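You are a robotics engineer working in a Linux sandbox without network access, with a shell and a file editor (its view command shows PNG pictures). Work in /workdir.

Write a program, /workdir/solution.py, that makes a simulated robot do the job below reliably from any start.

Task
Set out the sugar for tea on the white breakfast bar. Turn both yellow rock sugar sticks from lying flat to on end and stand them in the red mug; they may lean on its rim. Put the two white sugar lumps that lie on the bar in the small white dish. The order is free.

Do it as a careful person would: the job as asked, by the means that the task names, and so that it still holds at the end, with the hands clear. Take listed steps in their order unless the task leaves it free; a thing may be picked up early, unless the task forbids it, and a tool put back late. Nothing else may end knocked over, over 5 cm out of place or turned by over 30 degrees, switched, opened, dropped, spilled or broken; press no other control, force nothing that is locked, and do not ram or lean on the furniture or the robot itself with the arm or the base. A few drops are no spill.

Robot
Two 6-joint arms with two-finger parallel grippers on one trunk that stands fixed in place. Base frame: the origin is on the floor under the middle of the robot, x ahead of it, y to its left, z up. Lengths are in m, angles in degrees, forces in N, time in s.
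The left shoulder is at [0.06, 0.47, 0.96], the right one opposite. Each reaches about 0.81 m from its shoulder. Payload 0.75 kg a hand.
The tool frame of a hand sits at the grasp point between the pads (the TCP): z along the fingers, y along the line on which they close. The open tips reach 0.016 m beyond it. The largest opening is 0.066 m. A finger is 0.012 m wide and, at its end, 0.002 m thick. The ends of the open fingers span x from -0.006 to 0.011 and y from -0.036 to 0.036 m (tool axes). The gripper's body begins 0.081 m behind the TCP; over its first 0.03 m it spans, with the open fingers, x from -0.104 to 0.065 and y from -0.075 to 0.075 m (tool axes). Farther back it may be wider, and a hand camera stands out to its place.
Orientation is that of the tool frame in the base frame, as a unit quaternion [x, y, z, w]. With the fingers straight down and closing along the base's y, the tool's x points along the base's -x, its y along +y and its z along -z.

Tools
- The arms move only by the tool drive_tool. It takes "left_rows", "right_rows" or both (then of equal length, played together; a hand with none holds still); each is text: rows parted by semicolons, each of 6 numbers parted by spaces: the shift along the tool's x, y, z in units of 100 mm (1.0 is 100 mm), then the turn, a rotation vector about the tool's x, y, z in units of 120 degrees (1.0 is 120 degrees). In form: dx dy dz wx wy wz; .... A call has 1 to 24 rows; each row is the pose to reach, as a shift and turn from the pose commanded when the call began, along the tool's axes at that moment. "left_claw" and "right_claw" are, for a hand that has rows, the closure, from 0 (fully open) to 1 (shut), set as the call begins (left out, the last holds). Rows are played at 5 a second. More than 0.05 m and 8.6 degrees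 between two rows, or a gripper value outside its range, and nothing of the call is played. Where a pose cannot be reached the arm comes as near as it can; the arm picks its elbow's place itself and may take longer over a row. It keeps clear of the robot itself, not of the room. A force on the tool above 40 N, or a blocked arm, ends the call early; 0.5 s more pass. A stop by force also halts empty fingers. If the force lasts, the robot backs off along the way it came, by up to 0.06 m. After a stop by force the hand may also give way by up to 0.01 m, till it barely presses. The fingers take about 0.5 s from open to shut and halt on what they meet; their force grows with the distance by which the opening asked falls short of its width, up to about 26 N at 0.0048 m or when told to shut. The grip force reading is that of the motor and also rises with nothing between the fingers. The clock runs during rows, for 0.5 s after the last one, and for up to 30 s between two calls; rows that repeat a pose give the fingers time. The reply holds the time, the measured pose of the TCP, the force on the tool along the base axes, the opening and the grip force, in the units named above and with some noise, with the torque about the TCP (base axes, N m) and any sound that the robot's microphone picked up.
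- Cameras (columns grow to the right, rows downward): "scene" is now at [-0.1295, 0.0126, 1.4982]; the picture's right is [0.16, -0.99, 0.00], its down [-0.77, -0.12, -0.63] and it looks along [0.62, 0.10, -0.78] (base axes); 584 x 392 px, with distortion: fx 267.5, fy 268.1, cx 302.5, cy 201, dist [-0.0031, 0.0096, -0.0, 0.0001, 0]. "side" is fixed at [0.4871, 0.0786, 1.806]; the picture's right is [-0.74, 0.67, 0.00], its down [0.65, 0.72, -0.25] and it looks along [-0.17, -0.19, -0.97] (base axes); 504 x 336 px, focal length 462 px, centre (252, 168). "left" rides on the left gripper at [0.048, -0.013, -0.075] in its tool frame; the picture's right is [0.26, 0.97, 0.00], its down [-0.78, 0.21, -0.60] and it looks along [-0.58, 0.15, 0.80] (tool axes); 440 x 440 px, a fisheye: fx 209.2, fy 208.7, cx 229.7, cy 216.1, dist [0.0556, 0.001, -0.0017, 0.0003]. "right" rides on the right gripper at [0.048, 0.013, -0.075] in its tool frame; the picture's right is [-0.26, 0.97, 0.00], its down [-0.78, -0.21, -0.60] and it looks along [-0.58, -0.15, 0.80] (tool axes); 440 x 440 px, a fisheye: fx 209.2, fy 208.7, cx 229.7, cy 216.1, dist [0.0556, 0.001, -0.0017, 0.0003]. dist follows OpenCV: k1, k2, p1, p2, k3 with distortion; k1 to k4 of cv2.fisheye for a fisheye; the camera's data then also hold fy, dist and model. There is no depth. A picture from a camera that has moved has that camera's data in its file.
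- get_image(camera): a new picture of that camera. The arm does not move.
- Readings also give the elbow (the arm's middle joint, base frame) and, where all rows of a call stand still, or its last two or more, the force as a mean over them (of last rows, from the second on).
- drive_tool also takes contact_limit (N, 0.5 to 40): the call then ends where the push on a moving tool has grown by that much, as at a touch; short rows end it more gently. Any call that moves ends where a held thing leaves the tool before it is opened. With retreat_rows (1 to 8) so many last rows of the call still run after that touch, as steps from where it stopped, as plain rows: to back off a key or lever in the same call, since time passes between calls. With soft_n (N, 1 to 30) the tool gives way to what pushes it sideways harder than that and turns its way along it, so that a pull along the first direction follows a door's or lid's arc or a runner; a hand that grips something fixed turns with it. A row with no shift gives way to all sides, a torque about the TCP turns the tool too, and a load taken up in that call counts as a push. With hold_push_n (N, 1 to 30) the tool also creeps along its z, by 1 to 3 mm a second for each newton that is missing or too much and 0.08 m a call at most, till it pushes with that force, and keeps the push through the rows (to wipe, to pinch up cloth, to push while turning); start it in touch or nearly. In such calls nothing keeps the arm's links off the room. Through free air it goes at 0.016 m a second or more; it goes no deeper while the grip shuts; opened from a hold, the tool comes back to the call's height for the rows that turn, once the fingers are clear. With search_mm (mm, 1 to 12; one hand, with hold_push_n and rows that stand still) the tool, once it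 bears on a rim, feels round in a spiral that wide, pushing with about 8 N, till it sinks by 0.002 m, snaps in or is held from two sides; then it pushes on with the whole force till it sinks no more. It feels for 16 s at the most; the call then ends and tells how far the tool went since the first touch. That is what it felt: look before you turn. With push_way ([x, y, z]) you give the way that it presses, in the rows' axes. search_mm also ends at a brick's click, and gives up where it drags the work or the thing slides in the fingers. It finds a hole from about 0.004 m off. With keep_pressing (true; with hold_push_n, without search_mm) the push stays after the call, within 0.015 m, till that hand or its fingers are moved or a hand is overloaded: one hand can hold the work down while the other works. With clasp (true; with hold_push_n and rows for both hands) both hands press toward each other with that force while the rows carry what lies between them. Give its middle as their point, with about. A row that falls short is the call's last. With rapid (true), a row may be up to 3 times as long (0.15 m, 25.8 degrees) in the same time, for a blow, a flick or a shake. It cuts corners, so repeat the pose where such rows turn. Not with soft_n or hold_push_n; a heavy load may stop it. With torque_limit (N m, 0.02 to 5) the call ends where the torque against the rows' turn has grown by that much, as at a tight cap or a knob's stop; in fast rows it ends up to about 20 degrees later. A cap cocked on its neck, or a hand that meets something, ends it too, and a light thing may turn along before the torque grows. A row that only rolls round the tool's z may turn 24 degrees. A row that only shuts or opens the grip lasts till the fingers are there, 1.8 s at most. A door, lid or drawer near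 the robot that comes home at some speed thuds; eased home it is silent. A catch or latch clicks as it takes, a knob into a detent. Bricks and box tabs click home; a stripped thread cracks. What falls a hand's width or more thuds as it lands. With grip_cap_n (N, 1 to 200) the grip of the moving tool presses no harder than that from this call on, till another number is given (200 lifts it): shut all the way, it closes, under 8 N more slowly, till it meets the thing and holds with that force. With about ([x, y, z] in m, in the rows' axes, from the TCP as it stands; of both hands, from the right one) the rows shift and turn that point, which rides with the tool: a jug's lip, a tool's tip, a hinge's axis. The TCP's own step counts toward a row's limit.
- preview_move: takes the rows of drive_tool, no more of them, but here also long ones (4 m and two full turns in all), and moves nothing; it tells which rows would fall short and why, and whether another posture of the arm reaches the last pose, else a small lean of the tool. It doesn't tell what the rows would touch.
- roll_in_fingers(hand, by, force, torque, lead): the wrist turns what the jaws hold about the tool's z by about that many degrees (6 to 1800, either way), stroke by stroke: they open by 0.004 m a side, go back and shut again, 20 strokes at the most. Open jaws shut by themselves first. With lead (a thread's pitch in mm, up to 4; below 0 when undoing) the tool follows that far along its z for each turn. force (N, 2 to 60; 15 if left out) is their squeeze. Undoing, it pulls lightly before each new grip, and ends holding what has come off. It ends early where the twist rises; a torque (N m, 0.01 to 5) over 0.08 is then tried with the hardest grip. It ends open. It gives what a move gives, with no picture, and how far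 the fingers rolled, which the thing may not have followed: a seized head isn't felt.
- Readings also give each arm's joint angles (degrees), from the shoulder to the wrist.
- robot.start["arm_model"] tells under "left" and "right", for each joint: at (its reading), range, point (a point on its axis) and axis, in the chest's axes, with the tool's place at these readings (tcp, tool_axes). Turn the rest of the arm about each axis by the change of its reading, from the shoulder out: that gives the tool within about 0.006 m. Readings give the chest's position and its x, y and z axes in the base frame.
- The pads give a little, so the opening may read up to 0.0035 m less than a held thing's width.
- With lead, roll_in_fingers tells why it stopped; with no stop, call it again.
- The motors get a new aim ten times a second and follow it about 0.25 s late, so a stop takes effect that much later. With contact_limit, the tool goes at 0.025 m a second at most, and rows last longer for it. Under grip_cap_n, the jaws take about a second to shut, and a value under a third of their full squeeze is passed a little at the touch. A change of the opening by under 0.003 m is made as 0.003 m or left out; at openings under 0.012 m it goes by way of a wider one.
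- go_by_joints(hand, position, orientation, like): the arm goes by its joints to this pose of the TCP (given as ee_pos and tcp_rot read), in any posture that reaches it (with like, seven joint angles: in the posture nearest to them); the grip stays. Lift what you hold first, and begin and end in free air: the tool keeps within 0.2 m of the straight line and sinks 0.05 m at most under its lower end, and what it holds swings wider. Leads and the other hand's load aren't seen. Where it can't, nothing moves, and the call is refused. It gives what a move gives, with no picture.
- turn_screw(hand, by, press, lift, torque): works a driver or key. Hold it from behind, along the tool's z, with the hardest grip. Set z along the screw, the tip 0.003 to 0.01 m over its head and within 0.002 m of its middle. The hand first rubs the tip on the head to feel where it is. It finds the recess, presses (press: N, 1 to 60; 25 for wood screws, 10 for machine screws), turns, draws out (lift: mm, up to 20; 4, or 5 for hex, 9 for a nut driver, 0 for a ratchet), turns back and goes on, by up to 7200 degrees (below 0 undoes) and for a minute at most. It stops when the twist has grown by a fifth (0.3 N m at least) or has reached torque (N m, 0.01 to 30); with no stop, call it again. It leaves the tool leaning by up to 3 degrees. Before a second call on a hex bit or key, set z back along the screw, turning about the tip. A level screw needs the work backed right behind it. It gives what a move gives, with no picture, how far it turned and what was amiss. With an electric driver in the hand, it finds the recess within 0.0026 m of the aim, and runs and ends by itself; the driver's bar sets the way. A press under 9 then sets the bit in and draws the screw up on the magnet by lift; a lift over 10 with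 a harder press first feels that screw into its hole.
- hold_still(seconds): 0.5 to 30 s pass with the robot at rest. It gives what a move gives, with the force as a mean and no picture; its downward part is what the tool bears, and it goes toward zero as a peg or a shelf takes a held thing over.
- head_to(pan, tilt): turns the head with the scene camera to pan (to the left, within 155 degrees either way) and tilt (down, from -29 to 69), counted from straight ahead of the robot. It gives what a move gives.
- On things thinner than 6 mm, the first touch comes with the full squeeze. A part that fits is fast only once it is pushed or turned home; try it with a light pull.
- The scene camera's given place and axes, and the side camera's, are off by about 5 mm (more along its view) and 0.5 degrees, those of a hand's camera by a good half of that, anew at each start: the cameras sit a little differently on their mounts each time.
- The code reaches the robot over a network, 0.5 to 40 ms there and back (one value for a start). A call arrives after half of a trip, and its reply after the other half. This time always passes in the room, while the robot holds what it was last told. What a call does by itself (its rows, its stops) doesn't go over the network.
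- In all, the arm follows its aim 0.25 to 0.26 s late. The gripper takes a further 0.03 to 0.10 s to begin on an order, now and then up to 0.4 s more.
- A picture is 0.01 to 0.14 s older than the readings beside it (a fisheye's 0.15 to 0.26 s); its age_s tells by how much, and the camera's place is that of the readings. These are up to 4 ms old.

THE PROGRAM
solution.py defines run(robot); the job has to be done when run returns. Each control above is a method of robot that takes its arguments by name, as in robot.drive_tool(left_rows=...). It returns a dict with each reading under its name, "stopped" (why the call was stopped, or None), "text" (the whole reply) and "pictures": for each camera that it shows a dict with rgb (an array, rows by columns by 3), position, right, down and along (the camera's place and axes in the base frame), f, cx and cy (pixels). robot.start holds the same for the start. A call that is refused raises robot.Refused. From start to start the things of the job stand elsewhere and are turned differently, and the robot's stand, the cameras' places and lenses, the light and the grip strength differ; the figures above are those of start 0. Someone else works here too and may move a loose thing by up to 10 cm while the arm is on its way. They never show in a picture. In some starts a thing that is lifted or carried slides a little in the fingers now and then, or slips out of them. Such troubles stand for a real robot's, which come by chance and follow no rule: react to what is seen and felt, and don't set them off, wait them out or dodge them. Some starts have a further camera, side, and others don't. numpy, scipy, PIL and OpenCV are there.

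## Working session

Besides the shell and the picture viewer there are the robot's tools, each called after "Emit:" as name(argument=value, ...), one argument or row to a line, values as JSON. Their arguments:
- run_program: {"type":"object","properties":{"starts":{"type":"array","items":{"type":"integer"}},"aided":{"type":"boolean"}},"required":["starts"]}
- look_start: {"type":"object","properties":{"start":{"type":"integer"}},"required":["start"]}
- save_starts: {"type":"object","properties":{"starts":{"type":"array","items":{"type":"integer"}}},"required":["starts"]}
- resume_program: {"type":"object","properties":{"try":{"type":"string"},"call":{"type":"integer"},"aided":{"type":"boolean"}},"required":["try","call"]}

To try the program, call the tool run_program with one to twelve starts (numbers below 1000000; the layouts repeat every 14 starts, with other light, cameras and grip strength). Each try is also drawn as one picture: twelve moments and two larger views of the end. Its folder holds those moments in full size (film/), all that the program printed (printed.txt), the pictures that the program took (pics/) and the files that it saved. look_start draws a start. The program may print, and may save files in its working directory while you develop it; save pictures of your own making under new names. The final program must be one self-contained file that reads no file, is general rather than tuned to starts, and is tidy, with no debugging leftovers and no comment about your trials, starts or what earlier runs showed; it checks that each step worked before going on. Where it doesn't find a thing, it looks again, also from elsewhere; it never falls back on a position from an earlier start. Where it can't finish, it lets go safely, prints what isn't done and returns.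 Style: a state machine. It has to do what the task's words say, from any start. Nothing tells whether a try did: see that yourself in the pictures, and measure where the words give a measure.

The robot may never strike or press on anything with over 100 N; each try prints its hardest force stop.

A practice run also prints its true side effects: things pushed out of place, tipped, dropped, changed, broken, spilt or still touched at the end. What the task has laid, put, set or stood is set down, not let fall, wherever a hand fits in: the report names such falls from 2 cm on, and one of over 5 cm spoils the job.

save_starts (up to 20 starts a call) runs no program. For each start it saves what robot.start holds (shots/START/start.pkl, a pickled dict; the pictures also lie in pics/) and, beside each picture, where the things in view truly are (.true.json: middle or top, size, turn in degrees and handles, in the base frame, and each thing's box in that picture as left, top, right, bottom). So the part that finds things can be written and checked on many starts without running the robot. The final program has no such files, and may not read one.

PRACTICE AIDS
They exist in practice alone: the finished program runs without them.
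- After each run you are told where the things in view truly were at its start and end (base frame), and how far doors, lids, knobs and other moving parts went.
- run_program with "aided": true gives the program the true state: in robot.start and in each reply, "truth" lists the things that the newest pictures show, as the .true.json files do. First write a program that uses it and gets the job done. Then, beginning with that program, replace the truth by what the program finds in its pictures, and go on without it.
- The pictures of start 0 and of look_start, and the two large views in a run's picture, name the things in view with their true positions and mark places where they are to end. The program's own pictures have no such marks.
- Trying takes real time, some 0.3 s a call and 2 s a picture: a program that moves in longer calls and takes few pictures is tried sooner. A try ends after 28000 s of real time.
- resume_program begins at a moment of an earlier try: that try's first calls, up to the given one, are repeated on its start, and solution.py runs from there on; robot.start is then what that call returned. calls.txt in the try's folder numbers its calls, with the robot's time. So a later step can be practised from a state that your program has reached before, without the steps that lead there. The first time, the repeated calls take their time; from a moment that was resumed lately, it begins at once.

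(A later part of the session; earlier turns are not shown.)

```bash
cd /workdir && wc -l src/*.py && cat src/a_geometry.py src/b_vision.py
```

```text
  166 src/a_geometry.py
  484 src/b_vision.py
  359 src/c_world.py
  130 src/d_arm.py
  429 src/e_plan.py
  358 src/f_job.py
 1926 total
"""Set out the sugar: two rock sugar sticks on end in the mug, two lumps in the dish.

The head camera maps the bar. Every hand-camera picture refines that map together with the
arm's own joint errors, so grasps and set-downs are planned in true, not read, coordinates.
A state machine (class Job) moves one piece at a time and checks each step.
"""
import copy
import itertools
from contextlib import suppress
from dataclasses import dataclass, replace

import cv2
import numpy as np
from scipy.optimize import least_squares
from scipy.spatial.transform import Rotation

DEG = np.pi / 180
UP = np.array([0.0, 0.0, 1.0])

# Sizes of the things (m); heights count from the bar's top.
MUG_INNER, MUG_OUTER, MUG_HEIGHT, MUG_FLOOR = 0.0325, 0.036, 0.085, 0.006
MUG_HANDLE = np.array([[0.050, 0.072], [0.062, 0.067], [0.068, 0.055], [0.068, 0.040],
                       [0.063, 0.027], [0.050, 0.020]])
DISH_RIM, DISH_FLAT, DISH_HEIGHT, DISH_FLOOR = 0.046, 0.026, 0.031, 0.004
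LUMP_SIDE, LUMP_HEIGHT = 0.018, 0.015
STICK_LENGTH, SUGAR_LENGTH, SUGAR_SIDE, WOOD_RADIUS = 0.138, 0.061, 0.016, 0.002
HANDLE_END = STICK_LENGTH - SUGAR_LENGTH / 2

# The gripper, in tool axes.
MAX_OPENING = 0.066
TIP_X, TIP_Z = (-0.002, 0.009), 0.016
FINGERTIPS = np.array([0.0035, 0, TIP_Z])


# ---------------------------------------------------------------- geometry

def norm(v):
    return np.sqrt(np.einsum("...i,...i", v, v))


def unit(angle):
    return np.stack([np.cos(angle), np.sin(angle)], -1)


def bearing(v):
    return np.arctan2(v[..., 1], v[..., 0])


def wrap(angle, period=2 * np.pi):
    return (angle + period / 2) % period - period / 2


def at_height(xy, z):
    xy = np.asarray(xy, float)[..., :2]
    return np.concatenate([xy, np.zeros_like(xy[..., :1]) + np.asarray(z)[..., None]], -1)


def grid(*axes):
    """All combinations of the given values, one flat array for each axis."""
    return [a.ravel() for a in np.meshgrid(*axes, indexing="ij")]


def rot(axis, angle):
    angle = np.asarray(angle, float)
    m = np.zeros(angle.shape + (3, 3))
    i, j = (axis + 1) % 3, (axis + 2) % 3
    m[..., axis, axis] = 1
    m[..., i, i] = m[..., j, j] = np.cos(angle)
    m[..., j, i] = np.sin(angle)
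    m[..., i, j] = -m[..., j, i]
    return m


def apply(axes, v):
    return (axes @ np.asarray(v, float)[..., None])[..., 0]


def carried(pos, axes, points):
    """Points given in a frame's own axes, for one pose of that frame or for many."""
    return pos[..., None, :] + points @ np.swapaxes(axes, -1, -2)


def tool_axes(heading, tilt, side=0.0):
    """Fingers down, camera facing `heading`; then tipped forward by `tilt` and aside by `side`."""
    return rot(2, heading) @ rot(0, side) @ rot(1, np.pi - np.asarray(tilt))


def segment_distance(points, a, b):
    along = b - a
    t = np.clip((points - a) @ along / max(along @ along, 1e-12), 0, 1)
    return norm(points - a - t[..., None] * along)


def box_corners(x, y, z):
    return np.stack(grid(x, y, z), -1)


def circle(centre, radius, count=16):
    return centre + at_height(radius * unit(np.arange(count) * 2 * np.pi / count), 0.0)


def stick_body(points):
    """Sugar and handle as two convex sets of points, from a stick's sugar end, neck and handle end."""
    end, neck, tip = points
    ball = np.r_[np.eye(3), -np.eye(3), box_corners(*[[-0.6, 0.6]] * 3)]
    inset = (neck - end) * 0.05
    return [np.r_[end + inset + 0.011 * ball, neck - inset + 0.011 * ball],
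            np.r_[neck + 0.003 * ball, tip + 0.003 * ball]]


class Chain:
    """Kinematics of one arm; all methods take one posture or an array of them."""

    def __init__(self, model, chest):
        keep = [0, 1, 3, 4, 5, 6]
        point, axis = np.array(model["point"]), np.array(model["axis"])
        self.limits = np.array(model["range"])[keep] * DEG
        self.sign = np.sign(axis[0, 2])
        self.shoulder, self.seat = point[1] + np.array(chest), np.eye(3)
        upper = point[3] - point[1]
        self.upper, self.fore = norm(upper), norm(point[5] - point[3])
        self.hand = norm(np.array(model["tcp"]) - point[5])
        outward = np.cross(axis[1], UP)
        self.crook = np.arctan2(upper @ outward, upper[2]) - model["at"][1] * DEG

    def reseated(self, shift, tilt):
        """The same arm with its base shifted, and tilted about x and y."""
        other = copy.copy(self)
        other.shoulder, other.seat = self.shoulder + shift, rot(0, tilt[0]) @ rot(1, tilt[1])
        return other

    def frames(self, q):
        """Elbow, wrist, TCP and tool axes."""
        q = np.moveaxis(np.asarray(q), -1, 0)
        base = self.seat @ rot(2, self.sign * q[0])
        elbow = self.shoulder + (base @ rot(1, q[1] + self.crook))[..., 2] * self.upper
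        fore = base @ rot(1, q[1] + q[2])
        wrist = elbow + fore[..., 2] * self.fore
        axes = fore @ rot(2, self.sign * q[3]) @ rot(1, q[4]) @ rot(2, self.sign * q[5])
        return elbow, wrist, wrist + axes[..., 2] * self.hand, axes

    def pose(self, q):
        return self.frames(q)[2:]

    def joints(self, pos, axes, near=None):
        """The elbow-up posture for a pose (NaN beyond reach); `near` picks the wrist's branch."""
        wrist = (pos - axes[..., 2] * self.hand - self.shoulder) @ self.seat
        cosine = (norm(wrist) ** 2 - self.upper ** 2 - self.fore ** 2) / (2 * self.upper * self.fore)
        bend = np.where(np.abs(cosine) <= 1, np.arccos(np.clip(cosine, -1, 1)), np.nan)
        lean = (np.arctan2(norm(wrist[..., :2]), wrist[..., 2])
                - np.arctan2(self.fore * np.sin(bend), self.upper + self.fore * np.cos(bend)))
        m = np.swapaxes(self.seat @ rot(2, bearing(wrist)) @ rot(1, lean + bend), -1, -2) @ axes
        q = np.stack([self.sign * bearing(wrist), lean - self.crook, bend + self.crook,
                      self.sign * np.arctan2(m[..., 1, 2], m[..., 0, 2]),
                      np.arccos(np.clip(m[..., 2, 2], -1, 1)),
                      self.sign * np.arctan2(m[..., 2, 1], -m[..., 2, 0])], -1)
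        if near is None:
            return q
        twin = q * [1, 1, 1, 1, -1, 1] + [0, 0, 0, np.pi, 0, np.pi]
        q, twin = near + wrap(q - near), near + wrap(twin - near)
        return np.where((norm(twin - near) < norm(q - near))[..., None], twin, q)

    def lever(self, q):
        """Level distance from the shoulder to the hand's weight, in the plane of the arm (m)."""
        _, wrist, pos, _ = self.frames(q)
        return ((wrist + pos) / 2 - self.shoulder)[:2] @ unit(self.sign * q[0])

# ---------------------------------------------------------------- pictures

def sample(image, uv, how=cv2.INTER_LINEAR):
    """Values of an image at pixel positions of any shape; zero outside."""
    uv = np.asarray(uv, np.float32)
    flat = uv.reshape(-1, uv.shape[-2] if uv.ndim > 2 else 1, 2)
    values = cv2.remap(image, flat[..., 0], flat[..., 1], how)
    return values.reshape(uv.shape[:-1] + image.shape[2:])


def disc(size):
    return cv2.getStructuringElement(cv2.MORPH_ELLIPSE, (size, size))


def redness(rgb):
    return np.maximum(rgb[..., 0] - 2 * rgb[..., 1] + rgb[..., 1:].min(-1), 0) / (rgb[..., 0] + 0.1)


def yellowness(rgb):
    return (rgb[..., :2].min(-1) - rgb[..., 2]) / (rgb[..., 0] + 0.1)


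def woodiness(rgb):
    return (rgb[..., 0] - rgb[..., 2]) / (rgb[..., 0] + 0.1) - 0.5 * np.log(rgb.mean(-1))


class View:
    """A picture, with colours relative to the white of the bar, and its camera."""

    def __init__(self, picture, hand=None, posture=None, tool=None, opening=None):
        self.raw, self.hand, self.posture, self.opening = picture["rgb"], hand, posture, opening
        self.pos = np.array(picture["position"], float)
        u, _, vt = np.linalg.svd(np.array([picture[k] for k in ("right", "down", "along")], float).T)
        self.axes = u @ vt
        self.mount = ((self.pos - tool[0]) @ tool[1], tool[1].T @ self.axes) if tool else (self.pos, self.axes)
        self.held = np.zeros(self.raw.shape[:2], bool)
        self.focal = np.array([picture["f"], picture.get("fy", picture["f"])])
        self.centre = np.array([picture["cx"], picture["cy"]])
        self.fisheye = picture.get("model") == "fisheye"
        self.dist = np.array(picture.get("dist", np.zeros(5)), float)
        pixels = self.raw.reshape(-1, 3)
        paleness = pixels.min(1)
        white = np.median(pixels[paleness >= np.percentile(paleness, 92)], 0)
        self.rgb = (np.maximum(self.raw, 1) / white).astype(np.float32)
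        robot = (cv2.blur(self.rgb, (3, 3)).max(2) < 0.27).astype(np.uint8)
        self.clear = 1 - cv2.dilate(robot, disc(5)).astype(np.float32)
        soft = cv2.GaussianBlur(self.rgb, (0, 0), 1.0)
        rough = cv2.morphologyEx(soft.mean(2), cv2.MORPH_GRADIENT, disc(3))
        self.plain = ((np.ptp(soft, axis=2) < 0.11) & (soft.mean(2) > 0.7) & (rough < 0.05)).astype(np.float32)

    def pixels(self, local):
        x, y, z = np.moveaxis(local, -1, 0)
        k = self.dist
        if self.fisheye:
            r = np.maximum(np.hypot(x, y), 1e-9)
            angle = np.arctan2(r, z)
            gain = angle * np.polyval(np.r_[k[3::-1], 1], angle * angle) / r
            x, y = x * gain, y * gain
        else:
            x, y = x / np.maximum(z, 1e-3), y / np.maximum(z, 1e-3)
            rr = np.minimum(x * x + y * y, 4)
            gain = np.polyval([k[4], k[1], k[0], 1], rr)
            x, y = (x * gain + 2 * k[2] * x * y + k[3] * (rr + 2 * x * x),
                    y * gain + 2 * k[3] * x * y + k[2] * (rr + 2 * y * y))
        return np.stack([x, y], -1) * self.focal + self.centre

    def project(self, points):
        return self.pixels((np.asarray(points) - self.pos) @ self.axes)

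    def local_rays(self, uv):
        guess = wanted = (uv - self.centre) / self.focal
        for _ in range(7):
            r = np.maximum(norm(guess), 1e-9)[..., None]
            if self.fisheye:
                ray = np.concatenate([guess / r * np.sin(r), np.cos(r)], -1)
            else:
                ray = at_height(guess, 1.0)
            guess = guess + wanted - (self.pixels(ray) - self.centre) / self.focal
        return ray

    def on_plane(self, local_rays, z):
        rays = local_rays @ self.axes.T
        return self.pos + rays * (z - self.pos[2]) / rays[..., 2:]

    def grain(self, point):
        """Size of a pixel on a level plane at this point (m)."""
        uv = self.project(point + 0.001 * np.array([[0, 0, 0], [1, 0, 0], [0, 1, 0]]))
        return 0.001 / np.sqrt(abs(np.linalg.det(uv[1:] - uv[0])) + 1e-9)

    def slant(self, point):
        """Tangent of the angle between the vertical and the line of sight."""
        return norm(point[:2] - self.pos[:2]) / max(self.pos[2] - point[2], 1e-3)

    def resolves(self, kind, point):
        """Whether a thing of this kind at this point is in the picture, near and steep enough to measure."""
        uv = self.project(point)
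        inside = (uv > 0).all() and (uv < self.raw.shape[1::-1]).all() and (point - self.pos) @ self.axes[:, 2] > 0
        return inside and self.slant(point) < 1.7 and self.grain(point) < (0.0065 if self.hand is None else 0.0025)

    def silhouette(self, points, grow=0):
        """Mask of the convex body with these corners, grown by some pixels."""
        mask = np.zeros(self.clear.shape, np.uint8)
        uv = np.clip(self.project(points), -4000, 4000)
        cv2.fillConvexPoly(mask, cv2.convexHull(np.round(uv * 8).astype(np.int32)), 1, shift=3)
        return (cv2.dilate(mask, disc(2 * grow + 1)) if grow else mask) > 0


class Top:
    """A square of a level plane, redrawn from a picture as if seen from straight above."""

    def __init__(self, view, centre, half, step, z, hidden=None):
        self.view, self.step, self.z = view, step, z
        count = int(round(half / step))
        self.origin = np.array(centre[:2], float) - count * step
        ticks = np.arange(2 * count + 1) * step
        self.xy = self.origin + np.stack(np.meshgrid(ticks, ticks), -1)
        self.uv = view.project(at_height(self.xy, z))
        self.ok = sample(view.clear if hidden is None else view.clear * ~hidden, self.uv) > 0.99
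        self.rgb = np.maximum(sample(view.rgb, self.uv, cv2.INTER_CUBIC), 0.004)
        self.grey, self.plain = np.log(self.rgb.mean(2)), sample(view.plain, self.uv)
        self.grain = view.grain(at_height(centre, z))

    def at(self, image, xy):
        return sample(image.astype(np.float32), (xy - self.origin) / self.step)

    def rays(self, xy):
        return (at_height(xy, self.z) - self.view.pos) @ self.view.axes

    def around(self, image, inner, outer):
        """For each place, the mean of the image in a ring about it."""
        ticks = np.arange(-round(outer / self.step), round(outer / self.step) + 1) * self.step
        radius = np.hypot(*np.meshgrid(ticks, ticks))
        ring = ((radius >= inner) & (radius < outer)).astype(np.float32)
        return cv2.filter2D(image.astype(np.float32), -1, ring / ring.sum())

    def smooth(self, image, sigma):
        return cv2.GaussianBlur(image.astype(np.float32), (0, 0), sigma / self.step)

    def contrast(self, image, inner, outer, soft):
        """For each place, how much brighter its inner offsets are than its outer ones (-1 to 1)."""
        pad, size = int(np.abs([inner, outer]).max() / self.step) + 2, len(image)
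        padded = np.pad(np.where(self.ok, image / soft, np.nan), pad, constant_values=np.nan)

        def shifted(offset):
            i, j = np.round(offset / self.step).astype(int) + pad
            return padded[j:j + size, i:i + size]

        total, seen = np.zeros(image.shape, np.float32), np.zeros(image.shape, np.float32)
        for a, b in zip(inner, outer):
            step = np.tanh(shifted(a) - shifted(b))
            valid = step == step
            total += np.where(valid, step, 0)
            seen += valid
        return total / np.maximum(seen, 0.6 * len(inner))

    def peaks(self, score, floor, gap, most):
        """The best places of a score map, at least `gap` apart, as (score, row, column)."""
        score, found = score.astype(np.float32), []
        while len(found) < most and score.max() > floor:
            j, i = np.unravel_index(score.argmax(), score.shape)
            found.append((float(score[j, i]), j, i))
            cv2.circle(score, (int(i), int(j)), int(gap / self.step), -9, -1)
        return found

    def edges(self, image, points, normals, reach, floor):
        """Where the image falls most steeply along each normal, and whether that edge is real."""
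        pitch = self.step / 2
        ticks = np.arange(-reach, reach + 1e-9, pitch)
        xy = points[:, None] + normals[:, None] * ticks[:, None]
        values, ok = self.at(image, xy), self.at(self.ok, xy) > 0.99
        w = int(np.clip(round(0.7 * self.grain / pitch), 1, len(ticks) // 4))
< truncated lines 347-378 >
...earing(off))) / (0.6 * top.grain),
                     x[3:] / 0.001, (x[2] - radius) / 0.003]

    for reach in (0.005, 0.003):
        guess = x[:2] + unit(angles) * radii(x, angles)[:, None]
        points, real = top.edges(image, guess, unit(angles), reach + top.grain, floor)
        points = points[real]
        if len(points) < 12:
            return None
        x = least_squares(misfit, x, loss="cauchy", x_scale=0.001, args=(points,)).x
    return x[:2], x[2], points[np.abs(misfit(x, points)[:-3]) < 2]


RINGS = {  # height, radius, radii compared in the search, contrast scale, least edge
    "mug": (MUG_HEIGHT, MUG_INNER, (0.027, 0.034), 0.2, 0.08),
    "dish": (DISH_HEIGHT, DISH_RIM, (0.0435, 0.0495), 0.03, 0.008),
}


def find_ring(kind, view, centre, half, bar_z, hidden=None, scales=(1.0,)):
    """The mug's or the dish's rim: a pale disc in a red ring, or one brighter than its surround."""
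    height, radius, (inner, outer), soft, floor = RINGS[kind]

    def paleness(top):
        return -redness(top.rgb) if kind == "mug" else top.grey

    top = Top(view, centre, half + 0.055, 0.0015, bar_z + height, hidden)
    image, ways = top.smooth(paleness(top), 0.001), unit(np.arange(36) * np.pi / 18)
    scores = np.array([top.contrast(image, ways * inner * s, ways * outer * s, soft) for s in scales])
    red = redness(top.rgb) * top.ok
    if kind == "mug":
        fitting = top.around(red, 0, 0.022) < 0.1
    else:
        fitting = ((top.around(red, 0, 0.05) < 0.04) & (top.around(np.ptp(top.rgb, axis=2) * top.ok, 0, 0.04) < 0.13)
                   & (top.around(top.plain, 0.055, 0.075) > 0.15) & (top.around(top.ok * top.grey, 0.03, 0.045) > -0.4))
    for score, j, i in top.peaks(scores.max(0) * fitting, 0.3 if kind == "mug" else 0.5, 0.03, 2):
        near = Top(view, top.xy[j, i], 0.07, 0.0007, top.z, hidden)
        fit = fit_ring(near, near.smooth(paleness(near), 0.4 * near.grain), top.xy[j, i],
                       radius * scales[scores[:, j, i].argmax()], floor)
        if fit and len(fit[2]) >= 14:
            sure = score > (0.36 if kind == "mug" else 0.62) and len(fit[2]) >= 20
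            return [Sighting(kind, score, fit[0], near.grain, near.rays(fit[0]), near.rays(fit[2]), sure=sure)]
    return []


def rectangle(yaw, half_x, half_y, along):
    """Points on the four sides of a rectangle and their outward normals."""
    normals = np.repeat(np.array([[1.0, 0], [0, 1], [-1, 0], [0, -1]]), len(along), 0)
    points = (normals + np.tile(along, 4)[:, None] * normals[:, ::-1] * [-1, 1]) * [half_x, half_y]
    turn = rot(2, yaw)[:2, :2].T
    return points @ turn, normals @ turn


def fit_lump(view, centre, yaw, z, score, hidden):
    top = Top(view, centre, 0.025, 0.0004, z, hidden)
    image, along = top.smooth(top.grey, 0.5 * top.grain), np.linspace(-0.7, 0.7, 7)
    x = np.r_[centre, yaw, LUMP_SIDE / 2, LUMP_SIDE / 2]

    def misfit(x, found, real):
        points, normals = rectangle(*x[2:], along)
        off = ((found - points - x[:2]) * normals).sum(1)[real]
        return np.r_[off / (0.5 * top.grain), (x[3:] - LUMP_SIDE / 2) / 0.001]

    for reach in (0.003, 0.002):
        points, normals = rectangle(*x[2:], along)
        edge = top.edges(image, points + x[:2], normals, reach + top.grain, 0.008)
        x = least_squares(misfit, x, loss="cauchy", x_scale=[0.001, 0.001, 0.1, 0.001, 0.001], args=edge).x
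    corners = x[:2] + rectangle(*x[2:], np.ones(1))[0]
    whole = (np.abs(misfit(x, *edge)[:-2]) < 2).sum() >= 20
    return Sighting("lump", score, x[:2], top.grain, top.rays(x[:2]), top.rays(corners), x[2],
                    sure=whole and score > 0.6)


def squares(top, soft):
    """How much each place is like a lump's top face, brighter than its sides and shadow; and the yaw."""
    image, gap = top.smooth(top.grey, 0.0008), np.clip(0.9 * top.grain, 0.0025, 0.0035)
    yaws, scores = np.arange(6) * np.pi / 12, []
    for yaw in yaws:
        points, normals = rectangle(yaw, LUMP_SIDE / 2, LUMP_SIDE / 2, np.array([-0.55, 0, 0.55]))
        sides = np.array([top.contrast(image, p - n * gap, p + n * gap, soft)
                          for p, n in zip(points.reshape(4, 3, 2), normals.reshape(4, 3, 2))])
        scores.append((sides.mean(0) + sides.min(0)) / 2)
    white = (top.smooth(np.ptp(top.rgb, axis=2), 0.003) < 0.12) & (top.smooth(top.grey, 0.003) > -0.22)
    return np.max(scores, 0) * white, yaws[np.argmax(scores, 0)]


def find_lumps(view, centre, half, bar_z, hidden=None):
    """Lumps that lie free on the bar."""
    top = Top(view, centre, half + 0.015, 0.00125, bar_z + LUMP_HEIGHT, hidden)
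    scores, yaws = squares(top, 0.05)
    free = ((cv2.erode(top.ok.astype(np.uint8), disc(17)) > 0) & (top.around(top.plain, 0.017, 0.036) > 0.25)
            & (top.around(redness(top.rgb) * top.ok, 0, 0.025) < 0.02))
    return [fit_lump(view, top.xy[j, i], yaws[j, i], top.z, score, hidden)
            for score, j, i in top.peaks(scores * free, 0.5, 0.014, 4)]


def find_dished(view, foot):
    """Lumps in the dish at `foot`: the middle of each, from that foot."""
    top = Top(view, foot, DISH_RIM, 0.00125, foot[2] + DISH_FLOOR + LUMP_HEIGHT)
    top.ok[:] = True  # shadows in the dish can be as dark as the robot
    scores = squares(top, 0.3)[0] * (norm(top.xy - foot[:2]) < DISH_RIM - 0.012)
    return [at_height(top.xy[j, i] - foot[:2], DISH_FLOOR + LUMP_HEIGHT / 2)
            for _, j, i in top.peaks(scores, 0.6, 0.014, 2)]


def ridge(top, wood, points, across):
    """How much more like wood the points are than what lies to either side (-1 to 1)."""
    gap = across * max(0.004, 1.5 * top.grain)
    sides = np.maximum(top.at(wood, points + gap), top.at(wood, points - gap))
    return np.tanh((top.at(wood, points) - sides) / 0.07) * (top.at(top.ok, points) > 0.99)


def fit_stick(view, centre, axis, z, whole, hidden):
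    """Find the handle of the sugar at `centre`; yaw points from the sugar to the handle."""
    top = Top(view, centre, HANDLE_END + 0.02, 0.0006, z, hidden)
    wood = top.smooth(woodiness(top.rgb), 0.0007)
    stations = np.arange(0.042, HANDLE_END - 0.004, 0.003)
    yaw, shift = grid(axis + np.r_[-10:10.1:0.7, 170:190.1:0.7] * DEG, np.arange(-3, 3.1) * 0.001)
    across = unit(yaw + np.pi / 2)[:, None]
    lines = centre + unit(yaw)[:, None] * stations[:, None] + across * shift[:, None, None]
    marks = ridge(top, wood, lines, across)
    scores = marks.mean(1) - 20 * np.abs(shift)
    best = scores.argmax()
    rival = scores[np.cos(yaw - yaw[best]) < 0].max()
    points, sideways = lines[best][marks[best] > 0.3], across[best, 0]
    ticks = np.linspace(-1, 1, 17) * max(0.004, 1.5 * top.grain)
    if len(points):
        weight = top.at(wood, points[:, None] + sideways * ticks[:, None])
        weight = np.maximum(weight - weight[:, [0, -1]].max(1, keepdims=True), 1e-6)
        points = points + sideways * (weight @ ticks / weight.sum(1))[:, None]
    beyond = lines[best][-1] + unit(yaw[best]) * np.arange(-0.012, 0.02, 0.0005)[:, None]
    profile = ridge(top, wood, beyond, sideways)
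    half_level = np.median(profile[:12]) / 2
    cut = np.cumsum(profile - half_level).argmax()
    crisp = (half_level > 0.25 and 8 < cut < len(profile) - 10 and profile[cut + 6:].max() < half_level
             and top.at(top.ok, beyond).min() > 0.99)
    return Sighting("stick", scores[best], centre, top.grain, top.rays(centre),
                    top.rays(points), yaw[best], top.rays(beyond[cut]) if crisp else None,
                    sure=whole and scores[best] - max(rival, 0) > 0.12)


def sugar_mask(rgb):
    return (yellowness(rgb) > 0.23) & (rgb[..., 0] > 0.35) & (rgb[..., 0] > rgb[..., 1])


def split_sugar(points):
    """The points of one yellow patch, parted in two where it holds two sticks."""
    def bar_of(points):
        angle = np.arange(36) * 5 * DEG
        along, across = points @ unit(angle).T, points @ unit(angle + np.pi / 2).T
        options = []
        for k, side, end in itertools.product(range(36), (1, -1), (1, -1)):
            strip = side * across[:, k] > (side * across[:, k]).max() - SUGAR_SIDE - 0.002
            options.append(strip & (end * along[:, k] > (end * along[strip, k]).max() - SUGAR_LENGTH - 0.004))
        return max(options, key=np.sum)

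    first = bar_of(points)
    rest = points[~first]
    return [points[first], rest[bar_of(rest)]] if len(rest) > 0.55 * first.sum() else [points]


def find_sticks(view, centre, half, bar_z, hidden=None):
    """Sticks that lie flat: a yellow bar with a thin handle in line with it."""
    top = Top(view, centre, half + 0.04, 0.001, bar_z + SUGAR_SIDE / 2, hidden)
    mask = (sugar_mask(top.smooth(top.rgb, 0.001)) & top.ok).astype(np.uint8)
    mask = cv2.morphologyEx(cv2.morphologyEx(mask, cv2.MORPH_CLOSE, disc(11)), cv2.MORPH_OPEN, disc(9))
    count, labels, stats, _ = cv2.connectedComponentsWithStats(mask)
    found = []
    for label in 1 + np.flatnonzero((stats[1:, 4] > 500) & (stats[1:, 4] < 4500)):
        patch = labels == label
        rim, around = (cv2.dilate(patch.astype(np.uint8), disc(d)).astype(bool) & ~patch for d in (5, 25))
        pale = (np.ptp(top.rgb[around], axis=1) < 0.2) & (top.grey[around] > -0.55)
        if pale.mean() < 0.35:
            continue
        for points in split_sugar(top.xy[patch]) if stats[label, 4] > 1700 else [top.xy[patch]]:
            spread, ways = np.linalg.eigh(np.cov(points.T))
            width, length = np.sqrt(12 * spread)
            if 0.05 < length < 0.085 and width < 0.034:
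                whole = top.ok[rim].mean() > 0.9
                found.append(fit_stick(view, points.mean(0), bearing(ways[:, 1]), top.z, whole, hidden))
    return found


def sugar_cover(view, bodies):
    """For each convex body, its yellow less its other pixels, as a share of the first body's pixels."""
    votes = np.clip((yellowness(view.rgb) - 0.15) / 0.06, -1, 1)
    enclosed = cv2.morphologyEx(votes, cv2.MORPH_CLOSE, disc(3 if view.hand is None else 41))
    votes = np.where(view.raw[..., 0] > 245, enclosed, votes) * view.clear  # a glint counts as what encloses it
    return np.array([votes[view.silhouette(body)].sum() for body in bodies]) / max(view.silhouette(bodies[0]).sum(), 9)


def standing_poses():
    """Sugar end (from the mug's foot) and axis for the ways in which a stick can stand in the mug."""
    ticks = np.arange(-8, 9) * 0.003
    x, y, way, lean = grid(ticks, ticks, np.arange(24) * 15 * DEG, np.arange(0, 36, 3.5) * DEG)
    end = at_height(np.stack([x, y], -1), MUG_FLOOR)
    axis = at_height(unit(way) * np.sin(lean)[:, None], np.cos(lean))
    at_rim = end + axis * (MUG_HEIGHT - MUG_FLOOR) / axis[:, 2:]
    fits = (np.hypot(x, y) < MUG_INNER - 0.008) & (norm(at_rim[:, :2]) < MUG_INNER) & ((lean > 0) | (way == 0))
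    return end[fits], axis[fits]


def find_standing(view, foot):
    """Sticks on end in the mug at `foot`: sugar end, neck and handle end of each, from that foot."""
    ends, axes = standing_poses()
    yellow = cv2.GaussianBlur(yellowness(view.rgb), (0, 0), 0.8) * view.clear
    width = 2 * int(0.006 * view.focal[0] / norm(foot + UP * STICK_LENGTH - view.pos)) + 3
    sugar = np.clip((yellow - 0.12) / 0.15, 0, 1)
    wood = np.maximum(np.tanh(cv2.morphologyEx(yellow, cv2.MORPH_TOPHAT, disc(width)) / 0.06), sugar)

    def along(*stations):
        return foot + ends[:, None] + axes[:, None] * np.r_[stations][:, None]

    crown = along(SUGAR_LENGTH) + at_height(unit(np.arange(6) * np.pi / 3) * 0.006, 0.0)
    at_rim = view.on_plane((crown - view.pos) @ view.axes, foot[2] + MUG_HEIGHT)
    shows, crown = norm((at_rim - foot)[..., :2]) < MUG_INNER - 0.001, view.project(crown)
    handle = view.project(along(np.linspace(0.08, STICK_LENGTH - 0.003, 12)))
    beyond = view.project(along(STICK_LENGTH + 0.005, STICK_LENGTH + 0.01))
    found, free = [], ~view.held
    while len(found) < 2:
        marks = np.array([np.where(shows, sample(sugar * free, crown), 0.5).mean(1), sample(wood * free, handle).mean(1)])
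        best = (marks.sum(0) - 0.3 * sample(wood * free, beyond).mean(1) - 0.4 * norm(axes[:, :2])).argmax()
        if marks[:, best].min() < 0.55:
            break
        found.append(ends[best] + np.outer([0, SUGAR_LENGTH, STICK_LENGTH], axes[best]))
        free = free & ~np.any([view.silhouette(part, 1) for part in stick_body(foot + found[-1])], 0)
    return found


def find_bar(view, centre, half, bar_z):
    """Outline of the largest plain white stretch, or None."""
    top = Top(view, centre, half, 0.003, bar_z)
    plain = (top.plain > 0.9).astype(np.uint8)
    broad = cv2.morphologyEx(plain, cv2.MORPH_OPEN, disc(11)) > 0
    if not broad.any():
        return None
    labels = cv2.connectedComponents(cv2.morphologyEx(plain, cv2.MORPH_CLOSE, disc(7)))[1]
    bar = broad & (labels == np.bincount(labels[broad]).argmax())
    return cv2.convexHull(top.xy[bar].astype(np.float32))[:, 0]


def fingertip_edges(opening):
    """Points along the three edges that outline each fingertip for the hand's own camera."""
    y = opening / 2 + 0.0006
    corners = np.array([[0.0124, y + 0.0112, -0.004], [TIP_X[1], y - 0.0003, TIP_Z],
                        [-0.0017, y, TIP_Z], [-0.0052, y, -0.004]])
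    t = np.linspace(0.15, 0.85, 7)[:, None]
    edges = corners[:-1, None] * (1 - t) + corners[1:, None] * t
    return np.array([edges, edges * [1, -1, 1]])


def locate_camera(view, mount_pos, mount_axes, opening):
    """The hand camera's true place on the gripper, from where the fingertips show; or None."""
    edges = fingertip_edges(opening)

    def seen_from(pos):
        return view.pixels((edges - pos[..., None, None, None, :]) @ mount_axes)

    uv = seen_from(mount_pos)
    normals = (uv[:, :, -1:] - uv[:, :, :1])[..., ::-1] * [1, -1]
    outward = np.sign((normals * (uv - uv.mean((1, 2), keepdims=True))).sum(-1))
    normals = normals * (outward / norm(normals))[..., None]
    grey = view.rgb.mean(2)
    options = mount_pos + box_corners(*[np.arange(-10, 10.1, 1.25) * 0.001] * 3)
    uv, light = seen_from(options).reshape(len(options), -1, 2), np.log(grey + 0.1)
    gap = 2.5 * normals.reshape(-1, 2)
    pos = options[np.tanh(sample(light, uv + gap) - sample(light, uv - gap)).sum(1).argmax()]
    ticks = np.arange(-4, 4.01, 0.25)

    def misfit(pos, found, real):
        return np.r_[((found - seen_from(pos)) * normals).sum(-1)[real] / 0.35, (pos - mount_pos) / 0.005]

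    for _ in range(2):
        uv = seen_from(pos)
        profile = sample(grey, uv[..., None, :] + normals[..., None, :] * ticks[:, None])
        rise = profile[..., 6:] - profile[..., :-6]
        weight = np.maximum(rise - rise.max(-1, keepdims=True) / 2, 1e-9)
        edge = uv + normals * (weight @ ticks[3:-3] / weight.sum(-1))[..., None], rise.max(-1) > 0.25
        pos = least_squares(misfit, pos, loss="cauchy", x_scale=0.001, args=edge).x
    return pos if (np.abs(misfit(pos, *edge)[:-3]) < 3).sum() >= 35 else None
```

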